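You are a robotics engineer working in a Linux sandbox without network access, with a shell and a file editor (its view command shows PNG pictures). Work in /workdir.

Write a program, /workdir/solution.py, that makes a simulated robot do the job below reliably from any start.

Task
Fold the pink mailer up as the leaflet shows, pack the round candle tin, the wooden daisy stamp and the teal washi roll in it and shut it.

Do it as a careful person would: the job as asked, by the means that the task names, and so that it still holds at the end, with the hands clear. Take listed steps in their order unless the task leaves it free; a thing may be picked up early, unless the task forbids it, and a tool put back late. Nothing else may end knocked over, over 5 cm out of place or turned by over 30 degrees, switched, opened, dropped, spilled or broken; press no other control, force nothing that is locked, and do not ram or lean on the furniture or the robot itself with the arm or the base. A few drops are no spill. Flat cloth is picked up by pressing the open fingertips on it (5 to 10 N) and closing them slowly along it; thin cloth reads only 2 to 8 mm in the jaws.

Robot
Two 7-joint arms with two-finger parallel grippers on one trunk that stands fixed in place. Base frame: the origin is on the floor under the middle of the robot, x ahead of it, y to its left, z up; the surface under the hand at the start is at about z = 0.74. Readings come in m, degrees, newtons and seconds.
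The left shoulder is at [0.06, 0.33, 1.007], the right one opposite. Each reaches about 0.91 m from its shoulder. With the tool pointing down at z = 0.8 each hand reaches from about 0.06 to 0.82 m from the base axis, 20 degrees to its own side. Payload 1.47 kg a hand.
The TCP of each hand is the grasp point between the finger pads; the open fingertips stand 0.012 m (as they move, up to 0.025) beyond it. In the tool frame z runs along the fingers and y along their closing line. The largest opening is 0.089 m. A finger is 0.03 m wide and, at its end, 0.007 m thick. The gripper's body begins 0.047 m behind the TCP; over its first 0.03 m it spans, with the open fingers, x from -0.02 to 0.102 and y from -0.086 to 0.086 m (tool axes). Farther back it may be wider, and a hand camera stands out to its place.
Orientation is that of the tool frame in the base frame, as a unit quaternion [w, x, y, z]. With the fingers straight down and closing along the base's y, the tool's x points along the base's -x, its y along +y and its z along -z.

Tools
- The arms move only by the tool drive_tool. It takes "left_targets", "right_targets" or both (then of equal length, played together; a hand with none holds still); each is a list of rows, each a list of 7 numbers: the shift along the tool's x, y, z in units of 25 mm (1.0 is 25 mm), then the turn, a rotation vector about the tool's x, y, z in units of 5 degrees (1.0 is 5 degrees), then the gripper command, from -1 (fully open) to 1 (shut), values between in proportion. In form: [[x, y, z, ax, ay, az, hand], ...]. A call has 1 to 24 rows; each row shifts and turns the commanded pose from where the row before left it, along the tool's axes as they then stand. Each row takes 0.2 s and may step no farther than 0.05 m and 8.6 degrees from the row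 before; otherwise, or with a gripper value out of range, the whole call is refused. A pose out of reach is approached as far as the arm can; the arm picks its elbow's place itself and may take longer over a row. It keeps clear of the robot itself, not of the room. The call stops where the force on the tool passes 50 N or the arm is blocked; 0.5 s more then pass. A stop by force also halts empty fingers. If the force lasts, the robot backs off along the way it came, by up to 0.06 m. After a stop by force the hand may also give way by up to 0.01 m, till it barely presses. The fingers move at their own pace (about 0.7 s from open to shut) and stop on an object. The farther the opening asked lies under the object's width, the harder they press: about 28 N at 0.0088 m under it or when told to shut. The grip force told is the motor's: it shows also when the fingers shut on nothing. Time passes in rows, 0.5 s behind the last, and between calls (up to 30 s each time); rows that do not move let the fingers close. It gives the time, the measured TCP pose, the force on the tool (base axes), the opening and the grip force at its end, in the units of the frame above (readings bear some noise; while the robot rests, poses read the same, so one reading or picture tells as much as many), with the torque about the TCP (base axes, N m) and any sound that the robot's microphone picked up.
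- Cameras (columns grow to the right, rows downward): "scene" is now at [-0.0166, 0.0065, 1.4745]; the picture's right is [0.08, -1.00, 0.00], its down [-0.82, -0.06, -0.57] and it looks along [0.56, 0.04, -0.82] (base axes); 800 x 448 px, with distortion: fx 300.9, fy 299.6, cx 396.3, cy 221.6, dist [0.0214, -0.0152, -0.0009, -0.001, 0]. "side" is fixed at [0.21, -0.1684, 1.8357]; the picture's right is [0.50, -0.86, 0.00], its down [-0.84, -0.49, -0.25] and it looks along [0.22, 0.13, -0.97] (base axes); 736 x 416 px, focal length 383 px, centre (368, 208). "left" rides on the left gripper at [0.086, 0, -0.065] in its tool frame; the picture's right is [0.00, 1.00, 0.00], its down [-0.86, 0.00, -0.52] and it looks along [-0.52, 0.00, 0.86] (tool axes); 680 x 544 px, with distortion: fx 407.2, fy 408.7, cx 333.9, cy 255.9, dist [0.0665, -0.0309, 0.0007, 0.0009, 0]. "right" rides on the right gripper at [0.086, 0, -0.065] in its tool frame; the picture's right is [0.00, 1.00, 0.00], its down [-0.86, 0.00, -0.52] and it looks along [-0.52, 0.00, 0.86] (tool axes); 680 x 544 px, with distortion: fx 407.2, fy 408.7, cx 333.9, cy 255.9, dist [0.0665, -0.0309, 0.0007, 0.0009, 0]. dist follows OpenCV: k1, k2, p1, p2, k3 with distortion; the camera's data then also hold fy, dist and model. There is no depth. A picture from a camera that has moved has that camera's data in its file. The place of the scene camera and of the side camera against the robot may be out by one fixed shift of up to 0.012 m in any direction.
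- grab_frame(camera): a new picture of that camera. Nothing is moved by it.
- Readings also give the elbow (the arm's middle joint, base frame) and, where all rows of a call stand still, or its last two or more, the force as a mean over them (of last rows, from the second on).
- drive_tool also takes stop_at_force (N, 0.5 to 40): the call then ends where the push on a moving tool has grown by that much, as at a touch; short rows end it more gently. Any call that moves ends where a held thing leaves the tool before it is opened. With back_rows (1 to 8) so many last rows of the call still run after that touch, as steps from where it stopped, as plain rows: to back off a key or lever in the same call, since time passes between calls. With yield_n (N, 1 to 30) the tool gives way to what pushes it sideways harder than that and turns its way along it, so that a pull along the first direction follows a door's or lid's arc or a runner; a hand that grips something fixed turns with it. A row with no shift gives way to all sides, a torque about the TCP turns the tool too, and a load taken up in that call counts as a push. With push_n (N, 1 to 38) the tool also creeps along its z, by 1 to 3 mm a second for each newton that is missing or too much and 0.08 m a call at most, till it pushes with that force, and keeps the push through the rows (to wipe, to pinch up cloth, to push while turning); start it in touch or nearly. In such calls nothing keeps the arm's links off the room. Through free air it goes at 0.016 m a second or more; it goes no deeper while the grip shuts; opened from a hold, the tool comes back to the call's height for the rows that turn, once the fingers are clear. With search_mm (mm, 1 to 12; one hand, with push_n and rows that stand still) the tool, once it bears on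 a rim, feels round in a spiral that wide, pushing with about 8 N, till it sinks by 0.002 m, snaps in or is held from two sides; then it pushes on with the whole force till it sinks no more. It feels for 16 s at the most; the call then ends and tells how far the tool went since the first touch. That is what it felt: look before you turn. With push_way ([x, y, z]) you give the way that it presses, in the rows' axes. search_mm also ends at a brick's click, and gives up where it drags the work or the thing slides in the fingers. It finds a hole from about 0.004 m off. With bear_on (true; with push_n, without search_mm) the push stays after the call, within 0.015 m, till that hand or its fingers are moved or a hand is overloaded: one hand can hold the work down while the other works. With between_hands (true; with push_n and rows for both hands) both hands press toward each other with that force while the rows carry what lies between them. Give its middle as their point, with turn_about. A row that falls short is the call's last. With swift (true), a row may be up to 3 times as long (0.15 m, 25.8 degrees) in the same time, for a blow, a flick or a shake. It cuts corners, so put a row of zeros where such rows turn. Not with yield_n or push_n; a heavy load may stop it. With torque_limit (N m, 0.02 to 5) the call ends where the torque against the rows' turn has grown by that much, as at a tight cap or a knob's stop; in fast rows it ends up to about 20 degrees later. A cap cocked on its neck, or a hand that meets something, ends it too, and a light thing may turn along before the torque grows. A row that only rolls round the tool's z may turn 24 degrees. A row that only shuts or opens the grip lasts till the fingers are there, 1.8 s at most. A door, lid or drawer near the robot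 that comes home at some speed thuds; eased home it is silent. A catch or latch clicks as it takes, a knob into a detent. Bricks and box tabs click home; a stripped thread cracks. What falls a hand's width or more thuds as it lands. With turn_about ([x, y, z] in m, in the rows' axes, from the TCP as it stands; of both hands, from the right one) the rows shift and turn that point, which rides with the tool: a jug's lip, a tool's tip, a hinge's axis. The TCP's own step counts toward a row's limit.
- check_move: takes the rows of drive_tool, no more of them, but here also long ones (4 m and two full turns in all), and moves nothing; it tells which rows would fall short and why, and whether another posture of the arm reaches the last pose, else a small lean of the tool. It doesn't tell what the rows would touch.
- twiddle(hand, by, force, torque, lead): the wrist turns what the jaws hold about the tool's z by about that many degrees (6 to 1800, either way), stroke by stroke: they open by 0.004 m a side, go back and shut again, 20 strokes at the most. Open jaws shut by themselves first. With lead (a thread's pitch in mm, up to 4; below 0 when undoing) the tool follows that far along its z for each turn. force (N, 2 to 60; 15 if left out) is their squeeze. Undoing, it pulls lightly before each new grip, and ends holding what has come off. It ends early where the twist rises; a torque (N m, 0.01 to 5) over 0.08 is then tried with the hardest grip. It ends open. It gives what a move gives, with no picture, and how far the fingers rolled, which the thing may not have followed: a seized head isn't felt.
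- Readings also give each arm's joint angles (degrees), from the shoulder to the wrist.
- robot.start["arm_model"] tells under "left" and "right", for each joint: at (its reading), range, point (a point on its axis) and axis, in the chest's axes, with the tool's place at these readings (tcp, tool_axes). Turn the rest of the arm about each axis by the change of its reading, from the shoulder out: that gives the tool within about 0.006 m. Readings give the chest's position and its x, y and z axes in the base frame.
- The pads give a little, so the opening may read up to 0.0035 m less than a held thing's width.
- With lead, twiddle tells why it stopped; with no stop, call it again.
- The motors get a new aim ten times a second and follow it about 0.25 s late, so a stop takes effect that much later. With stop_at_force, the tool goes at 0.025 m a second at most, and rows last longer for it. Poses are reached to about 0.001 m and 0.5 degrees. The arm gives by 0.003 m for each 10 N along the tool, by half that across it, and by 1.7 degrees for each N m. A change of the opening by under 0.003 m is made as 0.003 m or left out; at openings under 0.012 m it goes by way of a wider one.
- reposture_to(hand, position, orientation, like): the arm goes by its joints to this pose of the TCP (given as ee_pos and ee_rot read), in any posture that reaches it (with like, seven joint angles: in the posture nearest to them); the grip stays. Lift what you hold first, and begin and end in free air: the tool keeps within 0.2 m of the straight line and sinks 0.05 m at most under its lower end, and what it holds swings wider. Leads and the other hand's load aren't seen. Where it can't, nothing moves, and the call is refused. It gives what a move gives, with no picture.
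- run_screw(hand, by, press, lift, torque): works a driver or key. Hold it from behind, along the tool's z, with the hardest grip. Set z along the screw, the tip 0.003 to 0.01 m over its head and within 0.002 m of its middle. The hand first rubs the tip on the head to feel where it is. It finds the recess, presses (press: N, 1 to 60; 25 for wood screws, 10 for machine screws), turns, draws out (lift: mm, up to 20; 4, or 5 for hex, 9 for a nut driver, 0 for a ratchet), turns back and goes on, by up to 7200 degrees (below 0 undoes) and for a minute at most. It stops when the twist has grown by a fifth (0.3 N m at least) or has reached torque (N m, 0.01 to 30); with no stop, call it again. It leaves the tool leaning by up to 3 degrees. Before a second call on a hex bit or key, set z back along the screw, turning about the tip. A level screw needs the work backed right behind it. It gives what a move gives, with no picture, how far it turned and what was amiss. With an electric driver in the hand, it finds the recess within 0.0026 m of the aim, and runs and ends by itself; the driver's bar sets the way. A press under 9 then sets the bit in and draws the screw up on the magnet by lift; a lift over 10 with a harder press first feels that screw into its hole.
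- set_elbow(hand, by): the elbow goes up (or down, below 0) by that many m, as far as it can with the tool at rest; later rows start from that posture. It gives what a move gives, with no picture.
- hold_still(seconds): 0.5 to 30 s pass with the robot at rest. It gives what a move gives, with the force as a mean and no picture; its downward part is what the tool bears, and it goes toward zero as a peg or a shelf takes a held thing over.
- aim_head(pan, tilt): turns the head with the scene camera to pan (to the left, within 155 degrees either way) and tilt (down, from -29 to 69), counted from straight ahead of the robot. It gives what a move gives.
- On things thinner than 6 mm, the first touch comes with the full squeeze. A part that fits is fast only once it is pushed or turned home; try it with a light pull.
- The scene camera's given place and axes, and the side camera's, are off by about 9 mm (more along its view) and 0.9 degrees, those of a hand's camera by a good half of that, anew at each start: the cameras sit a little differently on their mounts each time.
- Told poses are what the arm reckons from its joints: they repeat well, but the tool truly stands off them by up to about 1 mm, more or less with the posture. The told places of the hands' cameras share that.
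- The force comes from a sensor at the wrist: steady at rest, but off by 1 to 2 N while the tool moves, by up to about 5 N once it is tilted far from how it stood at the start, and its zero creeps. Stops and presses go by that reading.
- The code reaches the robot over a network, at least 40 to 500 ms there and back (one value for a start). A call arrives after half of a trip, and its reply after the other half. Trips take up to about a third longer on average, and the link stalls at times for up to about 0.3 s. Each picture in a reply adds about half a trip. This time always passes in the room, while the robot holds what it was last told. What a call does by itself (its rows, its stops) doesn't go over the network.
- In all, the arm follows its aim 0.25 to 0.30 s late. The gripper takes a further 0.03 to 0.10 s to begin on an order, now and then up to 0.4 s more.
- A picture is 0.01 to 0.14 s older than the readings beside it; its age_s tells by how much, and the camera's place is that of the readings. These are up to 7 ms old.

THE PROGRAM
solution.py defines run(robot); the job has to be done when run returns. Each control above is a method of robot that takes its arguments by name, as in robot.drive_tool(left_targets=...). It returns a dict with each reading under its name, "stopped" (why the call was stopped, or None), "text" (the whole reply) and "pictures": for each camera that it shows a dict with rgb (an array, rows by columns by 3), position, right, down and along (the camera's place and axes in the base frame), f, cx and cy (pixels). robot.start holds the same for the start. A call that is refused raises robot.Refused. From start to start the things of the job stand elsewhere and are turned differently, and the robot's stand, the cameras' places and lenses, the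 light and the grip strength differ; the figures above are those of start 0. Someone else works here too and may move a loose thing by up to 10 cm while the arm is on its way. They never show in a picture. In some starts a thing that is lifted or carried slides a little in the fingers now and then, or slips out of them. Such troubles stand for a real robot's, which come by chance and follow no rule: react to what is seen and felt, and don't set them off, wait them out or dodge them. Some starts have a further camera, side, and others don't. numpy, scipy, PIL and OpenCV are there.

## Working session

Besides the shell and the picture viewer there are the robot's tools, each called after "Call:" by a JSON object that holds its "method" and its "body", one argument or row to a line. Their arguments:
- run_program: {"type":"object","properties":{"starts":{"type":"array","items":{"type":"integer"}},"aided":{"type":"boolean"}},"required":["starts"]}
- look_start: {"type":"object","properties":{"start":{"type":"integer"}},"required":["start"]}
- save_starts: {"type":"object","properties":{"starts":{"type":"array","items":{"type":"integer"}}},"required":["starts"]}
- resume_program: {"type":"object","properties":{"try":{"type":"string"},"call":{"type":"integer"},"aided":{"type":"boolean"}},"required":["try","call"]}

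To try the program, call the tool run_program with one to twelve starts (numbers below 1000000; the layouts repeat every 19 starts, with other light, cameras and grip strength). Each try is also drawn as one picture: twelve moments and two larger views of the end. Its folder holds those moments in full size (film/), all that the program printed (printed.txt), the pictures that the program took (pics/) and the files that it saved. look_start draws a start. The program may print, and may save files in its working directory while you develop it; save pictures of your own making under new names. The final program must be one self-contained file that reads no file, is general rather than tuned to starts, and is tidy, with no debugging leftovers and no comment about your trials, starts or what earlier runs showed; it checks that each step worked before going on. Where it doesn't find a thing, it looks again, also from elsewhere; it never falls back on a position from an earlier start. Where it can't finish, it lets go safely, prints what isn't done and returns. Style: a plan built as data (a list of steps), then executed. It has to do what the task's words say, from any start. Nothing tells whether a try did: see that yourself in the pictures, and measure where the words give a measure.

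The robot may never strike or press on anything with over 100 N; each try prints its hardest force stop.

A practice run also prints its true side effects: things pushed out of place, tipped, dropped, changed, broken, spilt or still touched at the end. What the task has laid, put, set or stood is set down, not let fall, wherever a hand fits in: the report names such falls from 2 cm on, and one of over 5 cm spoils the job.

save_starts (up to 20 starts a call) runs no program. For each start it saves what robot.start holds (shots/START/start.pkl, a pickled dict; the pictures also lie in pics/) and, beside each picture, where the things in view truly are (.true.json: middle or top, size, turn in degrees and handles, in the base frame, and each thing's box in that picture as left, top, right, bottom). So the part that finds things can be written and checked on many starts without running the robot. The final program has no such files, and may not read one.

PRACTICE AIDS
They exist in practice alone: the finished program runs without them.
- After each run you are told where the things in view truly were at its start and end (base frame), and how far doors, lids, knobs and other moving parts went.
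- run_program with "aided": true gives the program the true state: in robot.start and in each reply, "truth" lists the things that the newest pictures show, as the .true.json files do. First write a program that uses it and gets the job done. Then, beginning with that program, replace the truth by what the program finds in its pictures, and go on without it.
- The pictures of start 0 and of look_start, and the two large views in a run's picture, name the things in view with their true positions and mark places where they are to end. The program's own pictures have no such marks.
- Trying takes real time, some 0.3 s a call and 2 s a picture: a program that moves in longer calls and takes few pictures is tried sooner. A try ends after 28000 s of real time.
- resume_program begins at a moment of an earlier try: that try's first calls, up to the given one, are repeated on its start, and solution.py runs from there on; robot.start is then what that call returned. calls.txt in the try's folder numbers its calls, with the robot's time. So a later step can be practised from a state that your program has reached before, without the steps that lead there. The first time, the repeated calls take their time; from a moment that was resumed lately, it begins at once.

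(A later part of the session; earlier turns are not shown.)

```bash
cd /workdir && ls && wc -l src/*.py && cat dev/m.sh && cat src/a_core.py
```

```text
__pycache__
dev
old
pics
runs
shots
solution.py
src
start0
v
  353 src/a_core.py
   79 src/b_model.py
  203 src/b_sight.py
   97 src/b_things.py
   68 src/c_job.py
  190 src/d_table.py
  118 src/dbg.py
  128 src/e_pack.py
  182 src/f_fold.py
   86 src/g_lid.py
   31 src/h_plan.py
 1535 total
#!/bin/bash
cd /workdir
( cat dev/st10.py src/[a-h]_*.py src/dbg.py; if [ -n "$1" ]; then python -c "import sys,zlib,base64; print('STATE=',repr(base64.b64encode(zlib.compress(open(sys.argv[1],'rb').read())).decode()))" $1; fi; cat - ) > solution.py; python -m py_compile solution.py
import re
from collections import namedtuple

import cv2
import numpy as np
from scipy.spatial import cKDTree
from scipy.spatial.transform import Rotation

# Lengths are in mm, angles in degrees, forces in N.
HAND = {1: 'right', -1: 'left'}
TABLE = 740.0
CARD = 2.9
OPEN = 88.7
UP = np.array([0.0, 0.0, 1.0])

Way = namedtuple('Way', 'p R gap')


class Trouble(Exception):
    """A step did not go as it should."""


class Stopped(Trouble):
    """A move ended early."""


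# ---------------------------------------------------------------- geometry

def cos(angle):
    return np.cos(np.radians(angle))


def sin(angle):
    return np.sin(np.radians(angle))


def wrap(angle):
    return (angle + 180.0) % 360.0 - 180.0


def unit(v):
    return np.asarray(v, float) / np.linalg.norm(v)


def turn(axis, angle):
    return Rotation.from_rotvec(unit(axis) * np.radians(angle)).as_matrix()


def turn_between(Ra, Rb):
    """Rotation vector from Ra to Rb, in the axes of Ra."""
    return np.degrees(Rotation.from_matrix(Ra.T @ Rb).as_rotvec())


def span(first, last, step):
    return np.linspace(first, last, int(np.ceil(abs(last - first) / step)) + 1)


def tool_axes(facing, lean=(0, 0)):
    """Fingers down, hand camera toward the bearing 'facing', wrist leaning toward +x and +y."""
    R = turn(UP, facing) @ np.diag([1.0, -1.0, -1.0])
    tilt = np.hypot(*lean)
    return turn([-lean[1], lean[0], 0], tilt) @ R if tilt > 1e-9 else R


def facing_and_lean(R):
    back = -R[:, 2]
    level = np.hypot(back[0], back[1])
    lean = back[:2] / max(level, 1e-9) * np.degrees(np.arctan2(level, back[2]))
    upright = tool_axes(0, lean).T @ R
    return -np.degrees(np.arctan2(upright[1, 0], upright[0, 0])), lean


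def finger_reach(gap):
    """How far the fingertips stand beyond the TCP."""
    return np.interp(gap, [0, 10, 22, 44, 67, 89], [24.4, 25.1, 25.3, 23.9, 19.5, 12.7])


def tip_extent(R, direction, gap=0.0):
    """How far the outline of the fingertips reaches from their middle in a direction."""
    return 15.0 * abs(R[:, 0] @ direction) + (6.5 + gap / 2) * abs(R[:, 1] @ direction)


class Frame:
    """A frame on the table top; with side = -1 its x axis is mirrored."""

    def __init__(self, x, y, yaw, side=1):
        self.x, self.y, self.yaw, self.side = x, y, yaw, side
        self.origin = np.array([x, y, TABLE])
        self.axes = turn(UP, yaw) @ np.diag([side, 1.0, 1.0])

    def mirrored(self, side):
        return Frame(self.x, self.y, self.yaw, side)

    def world(self, point):
        return self.origin + np.asarray(point, float) @ self.axes.T

    def local(self, point):
        return (np.asarray(point, float) - self.origin) @ self.axes

    def way(self, point, facing=0, lean=(0, 0), gap=0.0, on=(0, 0, 0)):
        """The pose that puts the spot 'on' (tool axes, from the middle of the fingertips) at point."""
        R = tool_axes(facing, lean)
        tcp = np.asarray(point, float) - R @ (np.asarray(on, float) + [0, 0, finger_reach(gap)])
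        return Way(self.world(tcp), self.axes @ R @ np.diag([1.0, self.side, 1.0]), gap)


def shifted(way, by, gap=None):
    return Way(way.p + by, way.R, way.gap if gap is None else gap)


def tip_of(way):
    return way.p + way.R[:, 2] * finger_reach(way.gap)


# ---------------------------------------------------------------- arms

class Arm:
    """Kinematics and give of one arm."""
    REST = np.array([30.0, 15, 0, 100, 0, 70, 20])
    JOINT_STIFFNESS = np.array([450.0, 1200, 2000, 720, 700, 1500, 1e5]) * 1000

    def __init__(self, start, hand):
        model = start['arm_model'][hand]
        chest, axes = np.array(start['chest position']), np.array(start['chest axes'])
        self.at = np.array(model['at'])
        self.low, self.high = np.array(model['range']).T
        self.points = (np.array(model['point']) @ axes + chest) * 1000
        self.axes = np.array([unit(a) for a in np.array(model['axis']) @ axes])
        self.tcp = (np.array(model['tcp']) @ axes + chest) * 1000
        u, _, v = np.linalg.svd((np.array(model['tool_axes']) @ axes).T)
        self.R = u @ v

    def forward(self, joints):
        turns = Rotation.from_rotvec(self.axes * np.radians(joints - self.at)[:, None]).as_matrix()
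        R, t = np.eye(3), np.zeros(3)
        points, axes = np.empty((7, 3)), np.empty((7, 3))
        for i in range(7):
            points[i], axes[i] = R @ self.points[i] + t, R @ self.axes[i]
            R = R @ turns[i]
            t = points[i] - R @ self.points[i]
        return R @ self.tcp + t, R @ self.R, points, axes

    def solve(self, way, roll):
        """Joint angles for a pose, near the resting posture with the wrist rolled so, and the miss."""
        rest = np.r_[self.REST[:6], roll]
        joints = rest.copy()
        for i in range(50):
            p, R, points, axes = self.forward(joints)
            miss = np.r_[way.p - p, 300 * np.radians(R @ turn_between(R, way.R))]
            J = np.vstack([np.cross(axes, p - points).T, 300 * axes.T])
            inverse = J.T @ np.linalg.inv(J @ J.T + 100 * np.eye(6))
            step = inverse @ miss
            if i < 40:
                pull = 0.3 * np.radians(rest - joints) * [1, 1, 1, 0.3, 0.5, 0.3, 0.1]
                step += pull - inverse @ (J @ pull)
            step *= min(1.0, 0.35 / max(np.abs(step).max(), 1e-9))
            joints = np.clip(joints + np.degrees(step), self.low + 1, self.high - 1)
        return joints, np.linalg.norm(miss)

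    def limbs(self, joints, gap):
        """Balls that fill the hand and the arm: rows of x, y, z and radius."""
        p, R, points, axes = self.forward(joints)
        end, half = finger_reach(gap), gap / 2
        hand = [(-40, 0, -104, 22), (92, 0, -83, 22), (62, 0, -108, 12), (0, 0, -180, 44), (0, 0, -225, 50)]
        for way in (1, -1):
            hand += [(x, way * (half + 3 + back / 9), end - back, 5 + back / 9)
                     for x in (-11, 0, 11) for back in (4, 12, 21, 31, 42)]
            hand += [(x, way * (half + 15), end - 52, 14) for x in (-6, 6)]
            hand += [(0, way * (38 + 0.39 * gap), -45 - 0.2 * gap, 18), (0, way * 24, -76, 32),
                     (0, way * 24, -105, 32), (0, way * 12, -140, 40)]
        hand = np.array(hand, float)
        arm = [(*(points[5] + way * 30 * axes[5]), 55) for way in (1, -1)]
        for first, last, radius in ((5, 3, 62), (3, 1, 75)):
            arm += [(*(points[first] + t * (points[last] - points[first])), radius) for t in np.linspace(0, 1, 9)]
        return np.vstack([np.c_[p + hand[:, :3] @ R.T, hand[:, 3]], arm])

    def give(self, joints):
        """mm that the fingertips yield for each N on them."""
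        p, R, points, axes = self.forward(joints)
        J = np.cross(axes, p + 24 * R[:, 2] - points).T
        return J / self.JOINT_STIFFNESS @ J.T + R * [0.18, 0.18, 0.3] @ R.T


class Rig:
    """The robot, driven by poses; hands are named by their side, 1 right and -1 left."""

    def __init__(self, robot):
        self.robot, self.last = robot, robot.start
        self.arm = {side: Arm(robot.start, hand) for side, hand in HAND.items()}
        self.aim = {side: self.pose(side) for side in HAND}
        self.zero = {side: np.zeros(3) for side in HAND}
        self.bearing = set()
        self.heard = ''

    def reading(self, side, name):
        return np.array(self.last[HAND[side] + '_' + name])

    def pose(self, side):
        w, x, y, z = self.reading(side, 'ee_rot')
        R = Rotation.from_quat([x, y, z, w]).as_matrix()
        return Way(self.reading(side, 'ee_pos') * 1000, R, self.opening(side))

    def opening(self, side):
        return float(self.reading(side, 'finger_gap')) * 1000

    def joints(self, side):
        return self.reading(side, 'joint angles')

    def force(self, side):
        return self.reading(side, 'wrist_force') - self.zero[side]

    def give(self, side):
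        return self.arm[side].give(self.joints(side))

    def limbs(self):
        return np.vstack([self.arm[side].limbs(self.joints(side), self.opening(side)) for side in HAND])

    def settle(self, side):
        """In free air: take the measured pose as the aim, and the force reading as zero."""
        self.aim[side] = self.pose(side)._replace(gap=self.aim[side].gap)
        self.zero[side] = self.reading(side, 'wrist_force')

    def rows_for(self, ways, step, swing):
        """Rows of drive_tool from the aims through the poses, and for each row the pose that it makes for."""
        rows, bound_for, aim = {side: [] for side in ways}, [], dict(self.aim)
        for k in range(max(len(path) for path in ways.values())):
            legs = {side: (aim[side], path[min(k, len(path) - 1)]) for side, path in ways.items()}
            count = max(max(np.linalg.norm(b.p - a.p) / step, np.linalg.norm(turn_between(a.R, b.R)) / swing)
                        for a, b in legs.values())
            count = max(1, int(np.ceil(count - 1e-6)))
            bound_for += [k] * count
            for side, (a, b) in legs.items():
                spin, R = turn_between(a.R, b.R) / count, a.R
                grip = np.clip(1 - 2 * b.gap / OPEN, -1, 1)
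                for _ in range(count):
                    rows[side].append([float(v) for v in (*(R.T @ (b.p - a.p) / count / 25), *(spin / 5), grip)])
                    R = R @ Rotation.from_rotvec(np.radians(spin)).as_matrix()
                aim[side] = b
        return rows, bound_for

    def drive(self, ways, step=40.0, swing=8.0, carrying=False, **options):
        """Play the poses of one or both hands, at most step mm and swing degrees a row."""
        rows, bound_for = self.rows_for(ways, step, swing)
        for first in range(0, len(bound_for), 24):
            targets = {HAND[side] + '_targets': r[first:first + 24] for side, r in rows.items()}
            self.last = self.robot.drive_tool(**targets, **options)
            self.heard += self.last['text']
            why = self.last['stopped'] or ('out of reach' if 'out of reach' in self.last['text'] else None)
            if why:
                bearing = {side: [self.aim[side]] for side in self.bearing - set(ways)}
                for side in HAND:
                    gap = ways[side][min(bound_for[first], len(ways[side]) - 1)].gap if side in ways else None
                    self.aim[side] = self.pose(side)._replace(gap=self.aim[side].gap if gap is None else gap)
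                if 'left the tool' not in why:
                    raise Stopped(why)
                if carrying:
                    raise Trouble('it slipped from the fingers')
                if bearing:
                    self.drive(bearing, 3)
                row = re.search(r'row (\d+)', why)
                k = bound_for[min(first + int(row[1]), len(bound_for)) - 1] if row else bound_for[first]
                return self.drive({side: path[min(k, len(path) - 1):] for side, path in ways.items()}, step, swing)
        for side, path in ways.items():
            self.aim[side] = path[-1]

    def feel(self, side, way, force, step=4.0, **options):
        """Go toward a pose till something is met; tells whether it was."""
        try:
            self.move(side, way, step=step, stop_at_force=force, **options)
        except Stopped:
            return True
        return False

    def mind(self, side, most):
        if np.linalg.norm(self.force(side)) > most:
            raise Trouble('the card resists more than it should')

    def move(self, side, *path, **options):
        self.drive({side: list(path)}, **options)

    def nudge(self, side, by, gap=None, **options):
        self.move(side, shifted(self.aim[side], np.asarray(by, float), gap), **options)

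    def glide(self, side, goal, parts=4):
        """Poses on the way to goal that roll the wrist the way that keeps it inside its range."""
        ends = []
        for way in (self.aim[side], goal):
            facing, lean = facing_and_lean(way.R)
            ends.append(np.r_[way.p, side * (wrap(side * facing - 30) + 30), lean])
        between = [ends[0] + (ends[1] - ends[0]) * t for t in np.linspace(0, 1, parts + 1)[1:]]
        return [Way(v[:3], tool_axes(v[3], v[4:]), goal.gap) for v in between]

    def travel(self, goals, height=150.0):
        """Through free air: up to a height of the TCP over the table, across, and down to the goals."""
        paths = {}
        for side, goal in goals.items():
            self.settle(side)
            start = self.aim[side]
            self.aim[side] = shifted(start, UP * max(0.0, TABLE + height - start.p[2]))
            over = shifted(goal, UP * max(0.0, TABLE + height - goal.p[2]))
            paths[side] = [self.aim[side], *self.glide(side, over), goal]
            self.aim[side] = start
        self.drive(paths)
        for side in goals:
            self.settle(side)

    def posture(self, side, way):
        """The resting posture for a pose, and by how much it misses it."""
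        facing, _ = facing_and_lean(way.R)
        return self.arm[side].solve(way, 20 - (wrap(side * facing - 30) + 30))

    def unwind(self, side, goal):
        """Go to goal by the joints, into the resting posture."""
        joints, _ = self.posture(side, goal)
        x, y, z, w = Rotation.from_matrix(goal.R).as_quat()
        self.last = self.robot.reposture_to(hand=HAND[side], position=(goal.p / 1000).tolist(),
                                            orientation=[float(w), float(x), float(y), float(z)],
                                            like=joints.tolist())
        self.settle(side)

    def press(self, side, spot, force):
        """From just above, bear on a spot so that the fingers feel this force."""
        self.move(side, shifted(spot, 5 * UP), step=10)
        self.settle(side)
        self.bearing.add(side)
        self.move(side, shifted(spot, -self.give(side) @ force * 0.9), step=4)
        self.nudge(side, -self.give(side) @ (force - self.force(side)), step=3)
        if abs(self.force(side)[2] - force[2]) > 0.4 * force[2]:
            raise Trouble('the holding hand does not bear as it should')

    def insist(self, side, way, first, most):
        """Press down to a pose against a load of first to most N, making up for the give of the arm."""
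        give = self.give(side) @ UP
        self.move(side, shifted(way, -first * give), step=5)
        for _ in range(2):
            more = min((self.pose(side).p - way.p)[2] / give[2], most - self.force(side)[2])
            if more < 2.5:
                return
            self.nudge(side, -more * give, step=3)

    def dwell(self, seconds):
        self.last = self.robot.hold_still(seconds=seconds)

    def ease(self, side, rise=25.0):
        """Take the load off a pressing hand and lift it."""
        self.bearing.discard(side)
        free = self.pose(side)._replace(gap=self.aim[side].gap)
        self.move(side, free, shifted(free, 6 * UP), shifted(free, rise * UP), step=10)
        self.settle(side)

    def reaches(self, side, way):
        """Whether the wrist for this pose lies well within the arm's length."""
        return np.linalg.norm(way.p - 247 * way.R[:, 2] - self.arm[side].points[1]) < 705
```

```bash
cd /workdir && cat src/b_model.py src/b_sight.py src/b_things.py
```

```text
# ---------------------------------------------------------------- the mailer
# Its frame: origin in the middle of the floor panel, y toward the lid, z up from the table.

HALF_LENGTH, HALF_WIDTH, WALL, LID_END = 98.3, 56.5, 57.9, 224.0
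EAR_HINGE, WING_HINGE = 95.0, 86.8

Panel = namedtuple('Panel', 'parent outward hinge outline')


def bow(centre, radius, first, last):
    return [(centre[0] + radius * cos(a), centre[1] + radius * sin(a)) for a in span(first, last, 18)]


def both_sides(half):
    return half + [(-x, y) for x, y in reversed(half)]


def blank():
    """Each panel as it lies in the flat blank, with the crease that joins it to its parent."""
    lid_hinge = HALF_WIDTH + WALL
    panels = {
        'floor': Panel(None, None, None, both_sides([(HALF_LENGTH, -HALF_WIDTH), (HALF_LENGTH, HALF_WIDTH)])),
        'front': Panel('floor', (0, -1), HALF_WIDTH,
                       both_sides([*bow((0, -114), 10, 80, 0), (EAR_HINGE, -114), (EAR_HINGE, -HALF_WIDTH)])),
        'back': Panel('floor', (0, 1), HALF_WIDTH, both_sides([(EAR_HINGE, HALF_WIDTH), (EAR_HINGE, lid_hinge)])),
        'lid': Panel('back', (0, 1), lid_hinge, both_sides([(WING_HINGE, lid_hinge), (WING_HINGE, LID_END)])),
        'tuck': Panel('lid', (0, 1), LID_END, both_sides([(82.5, LID_END), *bow((62.5, 255), 20, 0, 90)])),
    }
    ear = [(EAR_HINGE, 59), (143, 59), (146, 63), (146, 96), (122, 109.5), (EAR_HINGE, 111.5)]
    inner = [(163.2, 52.8), (217.5, 50), (217.5, 41), (220.7, 38), (220.7, 21), (217.5, 18)]
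    wing = [(WING_HINGE, 116.5), (94, 118.3), (105, 124), (114.5, 132.5), (126.5, 148.5), (135.5, 164),
            (135.5, 200), (WING_HINGE, 217)]
    for side in (1, -1):
        parts = {
            ('ear', side, -1): ('front', EAR_HINGE, [(x, -y) for x, y in ear]),
            ('ear', side, 1): ('back', EAR_HINGE, ear),
            ('outer', side): ('floor', HALF_LENGTH,
                              [(HALF_LENGTH, -57.3), (156.3, -57.3), (156.3, 57.3), (HALF_LENGTH, 57.3)]),
            ('top', side): (('outer', side), 156.3, [(156.3, -53), (163.2, -53), (163.2, 53), (156.3, 53)]),
            ('inner', side): (('top', side), 163.2, [(x, -y) for x, y in inner] + inner[::-1]),
            ('wing', side): ('lid', WING_HINGE, wing),
        }
        for name, (parent, hinge, outline) in parts.items():
            panels[name] = Panel(parent, (side, 0), hinge, [(side * x, y) for x, y in outline])
    return panels


PANELS = blank()


def placements(angles):
    """For each panel the turn and shift that take it from the flat blank to its folded place."""
    placed = {'floor': (np.eye(3), np.zeros(3))}
    for name, panel in PANELS.items():
        if panel.parent:
            outward = np.array([*panel.outward, 0.0])
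            pivot = outward * panel.hinge + CARD / 2 * UP
            fold = turn(np.cross(outward, UP), angles.get(name, 0.0))
            R, t = placed[panel.parent]
            placed[name] = (R @ fold, t + R @ (pivot - fold @ pivot))
    return placed


def distance_table():
    """On a 2 mm grid about the flat blank, how far each point lies outside it (below 0: inside)."""
    card = np.zeros((601, 601), np.uint8)
    for panel in PANELS.values():
        cv2.fillPoly(card, [np.round(np.array(panel.outline)[:, ::-1] / 2 + 300).astype(np.int32)], 1)
    return 2 * (cv2.distanceTransform(1 - card, cv2.DIST_L2, 5) - cv2.distanceTransform(card, cv2.DIST_L2, 5))


DISTANCES = distance_table()


def off_blank(points):
    """How far points, given in the mailer's frame, lie outside the flat blank."""
    cells = np.clip(np.round(points[..., :2] / 2 + 300).astype(int), 0, 600)
    return DISTANCES[cells[..., 0], cells[..., 1]]


# ---------------------------------------------------------------- seeing

class View:
    """One picture with its camera. 'mount' is how far that camera truly sits off its told place and axes."""

    def __init__(self, name, picture, mount, limbs):
        self.name, self.mount = name, mount
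        u, _, v = np.linalg.svd(np.array([picture['right'], picture['down'], picture['along']]))
        self.told = np.array(picture['position']) * 1000, (u @ v).T
        self.focal = np.array([picture['f'], picture.get('fy', picture['f'])])
        self.centre = np.array([picture['cx'], picture['cy']])
        self.dist = picture.get('dist', [0.0] * 5)
        self.rgb = np.asarray(picture['rgb'], np.float32)
        logs = np.log(cv2.GaussianBlur(self.rgb, (0, 0), 0.9) + 8)
        red, blue = logs[..., 0] - logs[..., 1], logs[..., 2] - logs[..., 1]
        grey = (abs(red - 0.04) < 0.1) & (abs(blue + 0.06) < 0.1) & (self.rgb[..., 1] > 70)
        self.red = red - (np.median(red[grey]) if grey.any() else 0.04)
        self.blue = blue - (np.median(blue[grey]) if grey.any() else -0.06)
        self.light = logs[..., 1]
        self.pink = self.red + self.blue
        self.hidden = self.cover(limbs)
        self.card = (self.red > 0.12) & (self.blue > -0.05) & (self.pink > 0.15) & (self.rgb[..., 0] > 45)

    def camera(self, mount=None):
        mount = self.mount if mount is None else mount
        place, axes = self.told
        return place + axes @ mount[:3], axes @ Rotation.from_rotvec(np.radians(mount[3:])).as_matrix()

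    def project(self, points, mount=None):
        place, axes = self.camera(mount)
        seen = (points - place) @ axes
        flat = np.clip(seen[..., :2] / np.maximum(seen[..., 2:], 1.0), -3, 3)
        x, y = flat[..., 0], flat[..., 1]
        k1, k2, p1, p2, k3 = self.dist
        r2 = np.minimum(x * x + y * y, 2.5)
        swell = 1 + r2 * (k1 + r2 * (k2 + r2 * k3))
        bent = np.stack([x * swell + 2 * p1 * x * y + p2 * (r2 + 2 * x * x),
                         y * swell + p1 * (r2 + 2 * y * y) + 2 * p2 * x * y], -1)
        return self.centre + self.focal * bent

    def cover(self, limbs):
        """Where the robot's own parts, given as balls, stand in the picture."""
        hidden = np.zeros(self.light.shape, np.uint8)
        place, axes = self.camera()
        depth = (limbs[:, :3] - place) @ axes[:, 2]
        range_ = np.linalg.norm(limbs[:, :3] - place, axis=1)
        for spot, radius, ahead, away in zip(self.project(limbs[:, :3]), limbs[:, 3], depth, range_):
            if ahead > max(radius, 0.5 * away):
                size = self.focal[0] * radius / ahead * (away / ahead) ** 0.7
                cv2.circle(hidden, (int(spot[0]), int(spot[1])), int(size + 4), 1, -1)
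        hidden[[0, 1, -2, -1]] = hidden[:, [0, 1, -2, -1]] = 1
        return hidden > 0

    def outline(self, faces):
        """The picture's mask of these polygons."""
        mask = np.zeros(self.light.shape, np.uint8)
        for face in faces:
            cv2.fillPoly(mask, [np.round(self.project(face) * 8).astype(np.int32)], 1, shift=3)
        return mask

    def evidence(self):
        """1 where card is seen, -1 where something else is, 0 where the robot is in the way."""
        return np.where(self.card, 1, np.where(self.hidden, 0, -1)).astype(np.float32)


def sample(image, spots, beyond=0.0):
    spots = np.asarray(spots, np.float32)
    grid = spots.reshape(len(spots), -1, 2)
    values = cv2.remap(np.asarray(image, np.float32), grid, None, cv2.INTER_LINEAR, borderValue=beyond)
    return values.reshape(spots.shape[:-1] + image.shape[2:])


def grid_about(middle, reach, cell, height=0.0):
    """Points of a square patch of the table; rows run along the base's x, columns along its y."""
    steps = np.arange(-reach, reach + cell / 2, cell)
    x, y = np.meshgrid(middle[0] + steps, middle[1] + steps, indexing='ij')
    return np.stack([x, y, np.full_like(x, TABLE + height)], -1)


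def rim_samples(spacing=7.0):
    """Spots along the outline of every panel, at half the card's thickness, with the outline's direction."""
    owners, spots, ways = [], [], []
    for number, panel in enumerate(PANELS.values()):
        corners = np.c_[panel.outline, np.full(len(panel.outline), CARD / 2)]
        for a, b in zip(corners, np.roll(corners, -1, 0)):
            count = int(np.linalg.norm(b - a) / spacing)
            owners += [number] * count
            spots += [a + (b - a) * (i + 0.5) / count for i in range(count)]
            ways += [unit(b - a)] * count
    return np.array(owners), np.array(spots), np.array(ways)


RIM_OWNER, RIM_SPOT, RIM_WAY = rim_samples()


def faces_of(box, angles):
    """Both faces of every panel, in the base frame."""
    return [box.world(np.c_[PANELS[name].outline, np.full(len(PANELS[name].outline), z)] @ R.T + t)
            for name, (R, t) in placements(angles).items() for z in (0, CARD)]


def rim_of(box, angles):
    """The rim samples in the base frame: place, direction, and the step from there to a face of the card."""
    turns, shifts = (np.array(part)[RIM_OWNER] for part in zip(*placements(angles).values()))
    spots = box.world(np.einsum('nij,nj->ni', turns, RIM_SPOT) + shifts)
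    return spots, np.einsum('nij,nj->ni', turns, RIM_WAY) @ box.axes.T, turns[:, :, 2] @ box.axes.T * CARD / 2


def rough_place(view, box, angles, yaws, reach):
    """The place within reach of box, at one of these yaws, whose outline covers the pink best."""
    cell, extent = 5.0, 300.0
    evidence = sample(view.evidence(), view.project(grid_about(box.origin, reach + extent, cell)))
    eye = view.camera()[0]
    best = -np.inf, box
    for yaw in yaws:
        shadow = np.zeros((int(2 * extent / cell) + 1,) * 2, np.float32)
        for face in faces_of(Frame(box.x, box.y, yaw), angles):
            cast = eye + (face - eye) * (eye[2] - TABLE) / (eye[2] - face[:, 2:])
            cells = (cast[:, 1::-1] - box.origin[1::-1] + extent) / cell
            cv2.fillPoly(shadow, [np.round(cells * 8).astype(np.int32)], 1, shift=3)
        _, score, _, (column, row) = cv2.minMaxLoc(cv2.matchTemplate(evidence, shadow, cv2.TM_CCORR))
        if score > best[0]:
            best = score, Frame(box.x - reach + cell * row, box.y - reach + cell * column, wrap(yaw))
    return best[1]


Match = namedtuple('Match', 'view index face normal target tried')


def match_outline(view, box, angles, leeway):
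    """Pair the rim samples on the outline of the model with the end of the pink, within leeway mm."""
    spots, ways, halves = rim_of(box, angles)
    mask = view.outline(faces_of(box, angles))
    middle = view.project(spots)
    along = view.project(spots + ways) - middle
    length = np.linalg.norm(along, axis=1, keepdims=True)
    scale = view.focal[0] / np.linalg.norm(box.origin - view.camera()[0])
    normal = np.c_[along[:, 1], -along[:, 0]] / np.maximum(length, 1e-6)
    index = np.tile(np.arange(len(spots)), 2)
    normal = np.vstack([normal, -normal])
    face = np.sign(((view.project(spots + halves) - middle)[index] * normal).sum(1))[:, None]
    rim = view.project(spots[index] + face * halves[index])
    outside = sample(mask, rim[:, None] + normal[:, None] * np.array([2.0, 4.0])[:, None]).max(1) < 0.3
    keep = outside & (sample(view.hidden, rim, 1.0) == 0) & (length[index, 0] > 0.25 * scale)
    index, face, normal, rim = index[keep], face[keep], normal[keep], rim[keep]
    if not len(index):
        return Match(view, index, face, normal, rim, 0)
    reach = max(leeway * scale, 2.5)
    steps = np.arange(-np.ceil(reach) - 2, np.ceil(reach) + 3)
    line = rim[:, None] + normal[:, None] * steps[:, None]
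    pink, card = sample(view.pink, line), sample(view.card, line)
    blocked = sample(view.hidden, line, 1.0) > 0
    drop = (pink[:, :-2] - pink[:, 2:]) * (card[:, :-2] > 0.4) * ~blocked[:, 2:]
    drop *= np.roll(card, -1, 1)[:, 2:] < 0.6
    best = (drop * np.exp(-0.5 * (steps[1:-1] / reach) ** 2))[:, 1:-1].argmax(1) + 1
    slope = pink[:, :-2] - pink[:, 2:]
    before, peak, after = (slope[np.arange(len(best)), best + k] for k in (-1, 0, 1))
    offset = steps[best + 1] + np.clip(0.5 * (before - after) / np.minimum(before - 2 * peak + after, -1e-4), -1, 1)
    found = drop[np.arange(len(best)), best] > 0.06
    target = rim + normal * offset[:, None]
    return Match(view, index[found], face[found], normal[found], target[found], len(index))


Fit = namedtuple('Fit', 'box angles mounts doubt agreement')


def fit_mailer(views, box, angles, slack, leeways=(12, 8, 5, 3, 2), cameras=()):
    """Fit the model's outline to the views. slack names the creases that may vary, and by how much;
    the mounts of the named cameras are fitted as well."""
    creases = list(slack)
    mounts = {view.name: view.mount for view in views}
    guess = np.r_[box.x, box.y, box.yaw, [angles.get(name, 0.0) for name in creases], *(mounts[c] for c in cameras)]
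    spread = np.r_[30, 30, 15, [slack[name] for name in creases], [8, 8, 8, 0.8, 0.8, 0.8] * len(cameras)]

    def unpack(values):
        fitted = dict(zip(cameras, values[3 + len(creases):].reshape(-1, 6)))
        return Frame(*values[:3]), {**angles, **dict(zip(creases, values[3:]))}, {**mounts, **fitted}

    def misses(values, matches):
        frame, folds, mount = unpack(values)
        spots, _, halves = rim_of(frame, folds)
        return np.concatenate([((m.view.project(spots[m.index] + m.face * halves[m.index], mount[m.view.name])
                                 - m.target) * m.normal).sum(1) for m in matches])

    values = guess.copy()
    for leeway in leeways:
        frame, folds, mount = unpack(values)
        for view in views:
            view.mount = mount[view.name]
        matches = [match_outline(view, frame, folds, leeway) for view in views]
        miss = misses(values, matches)
        J = np.array([(misses(values + 0.05 * e, matches) - miss) / 0.05 for e in np.eye(len(values))]).T
        step = np.zeros(len(values))
        for width in np.geomspace(leeway, max(0.2 * leeway, 0.7), 6):
            weight = 0.1 / (1 + ((miss + J @ step) / width) ** 2)
            H = J.T * weight @ J + np.diag(spread ** -2.0)
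            step = -np.linalg.solve(H, J.T @ (weight * miss) + (values - guess) / spread ** 2)
        values += step
    doubt = dict(zip(['x', 'y', 'yaw'] + creases, np.sqrt(np.diag(np.linalg.inv(H)))))
    agreement = np.sum(abs(miss + J @ step) < 1.5) / max(sum(m.tried for m in matches), 60)
    return Fit(*unpack(values), doubt, agreement)


# ---------------------------------------------------------------- the things to pack and the table

Kind = namedtuple('Kind', 'title length width height rings face tint latitude')
Thing = namedtuple('Thing', 'p yaw score')

# Seen from above: radii of the circles on the top, a band of it, that band's red and blue, and their latitude.
KINDS = {
    'tin': Kind('round candle tin', 53, 53, 22, (21, 26.5), (8, 19), (0.01, -0.03), 0.08),
    'roll': Kind('teal washi roll', 46, 46, 16, (16, 23), (17.5, 21.5), (-0.65, 0.08), 0.30),
    'stamp': Kind('wooden daisy stamp', 52, 38, 18, (12.5,), (15, 18), (0.14, -0.22), 0.10),
}


def edge_field(view, points, cell):
    """For a grid of points the direction of the edges there, as a complex number of twice that angle."""
    spots = view.project(points)
    field, strength = 0, 0
    for channel, weight in ((view.light, 1.0), (view.red, 1.5), (view.blue, 1.5)):
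        down, across = np.gradient(sample(channel, spots), cell)
        field = field + (weight * (down + 1j * across)) ** 2
        strength = strength + weight ** 2 * (down ** 2 + across ** 2)
    pixel = np.linalg.norm(points.mean((0, 1)) - view.camera()[0]) / view.focal[0]
    return field / (strength + (0.03 / max(pixel, 1.0)) ** 2) * (sample(view.hidden, spots, 1.0) == 0)


def find_thing(view, kind, middle, reach, base=0.0):
    """The likeliest place of a thing within reach of middle, standing at the height base."""
    cell = 1.0 if reach <= 150 else 2.0
    points = grid_about(middle, reach + 32, cell, base + kind.height)
    field = edge_field(view, points, cell)
    offsets = grid_about((0, 0), 30, cell)[..., :2] @ [1, 1j]
    radius = np.abs(offsets)

    def mean_of(image, weights, factor=1.0):
        kernel = np.float32(weights * factor / weights.sum())
        return cv2.filter2D(np.float32(image), -1, kernel)

    rings = sum(np.exp(-0.5 * ((radius - r) / max(1.0, 0.7 * cell)) ** 2) for r in kind.rings)
    twice = 2 * np.angle(offsets)
    score = mean_of(field.real, rings, np.cos(twice)) + mean_of(field.imag, rings, np.sin(twice))
    spots = view.project(points)
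    off = np.hypot(sample(view.red, spots) - kind.tint[0], sample(view.blue, spots) - kind.tint[1])
    band = (radius >= kind.face[0]) & (radius <= kind.face[1])
    score = np.maximum(score, 0) * mean_of(1 / (1 + (off / kind.latitude / 1.5) ** 4), band)
    score[np.linalg.norm(points[..., :2] - middle[:2], axis=2) > reach] = 0
    row, column = np.unravel_index(score.argmax(), score.shape)
    yaw = 0.0
    if kind.length != kind.width:
        yaws = np.arange(0.0, 180.0)
        ends = np.linspace(-0.4, 0.4, 15)
        fits = 0
        for normal, half, length in ((1, kind.length / 2, kind.width), (1j, kind.width / 2, kind.length)):
            for way in (1, -1):
                turned = normal * np.exp(1j * np.radians(yaws))[:, None]
                edge = turned * (way * half + 1j * ends * length) / cell
                at = np.stack([column + edge.imag, row + edge.real], -1)
                fits = fits + ((sample(field.real, at) + 1j * sample(field.imag, at)) / turned ** 2).real.mean(1)
        yaw = float(yaws[fits.argmax()])
    return Thing(points[row, column] - kind.height * UP, yaw, float(score[row, column]))


def front_edge(views):
    """A frame on the table's front edge: x along it to the robot's right, y into the table."""
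    x, y = np.meshgrid(np.arange(200.0, 640), np.arange(-400.0, 401, 10), indexing='ij')
    rise = np.zeros(x[6:].shape)
    for view in views:
        spots = view.project(np.stack([x, y, np.full_like(x, TABLE)], -1))
        light, seen = sample(view.light, spots), sample(view.hidden, spots, 1.0) == 0
        grey = np.hypot(sample(view.red, spots), sample(view.blue, spots)) < 0.12
        rise += np.clip(light[6:] - light[:-6], 0, 1.5) * (grey[6:] & seen[6:] & seen[:-6])
    best = 0.0, None
    for skew in np.arange(-12, 12.1, 0.25):
        shifts = np.round(y[0] * np.tan(np.radians(skew))).astype(int)
        total = sum(np.roll(column, shift) for column, shift in zip(rise.T, shifts))
        total = np.convolve(total, np.ones(5) / 5, 'same')
        if total.max() > max(best[0], 10.0):
            best = total.max(), Frame(x[total.argmax() + 3, 0], 0.0, skew - 90)
    return best[1]


def clutter(view, desk, known):
    """Points behind the table's edge where the view shows neither bare table nor a place that 'known' marks.
    The leaflet is as pale as the table, so its pink drawings are given a margin."""
    cell = 4.0
    points = grid_about((600, 0), 800, cell)[75:326]
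    spots = view.project(points)
    light = sample(view.light, spots)
    smooth = cv2.medianBlur(np.uint8(np.clip(light * 80 - 200, 0, 255)), 9) / 80 + 2.5
    tinted = np.hypot(sample(view.red, spots), sample(view.blue, spots)) > 0.16
    odd = (abs(light - smooth) > 0.13) | tinted | (sample(view.hidden, spots, 1.0) > 0)
    odd &= ~known(points) & (desk.local(points)[..., 1] > 20)
    _, labels, stats, _ = cv2.connectedComponentsWithStats(np.uint8(odd))
    area = stats[labels, cv2.CC_STAT_AREA] * cell ** 2 * odd
    boards = cv2.dilate(np.uint8((area > 4000) & (sample(view.card, spots) > 0.5)), np.ones((15, 15), np.uint8))
    return points[::3, ::3][cv2.dilate(np.uint8(area > 250) | boards, np.ones((2, 2), np.uint8))[::3, ::3] > 0]
```

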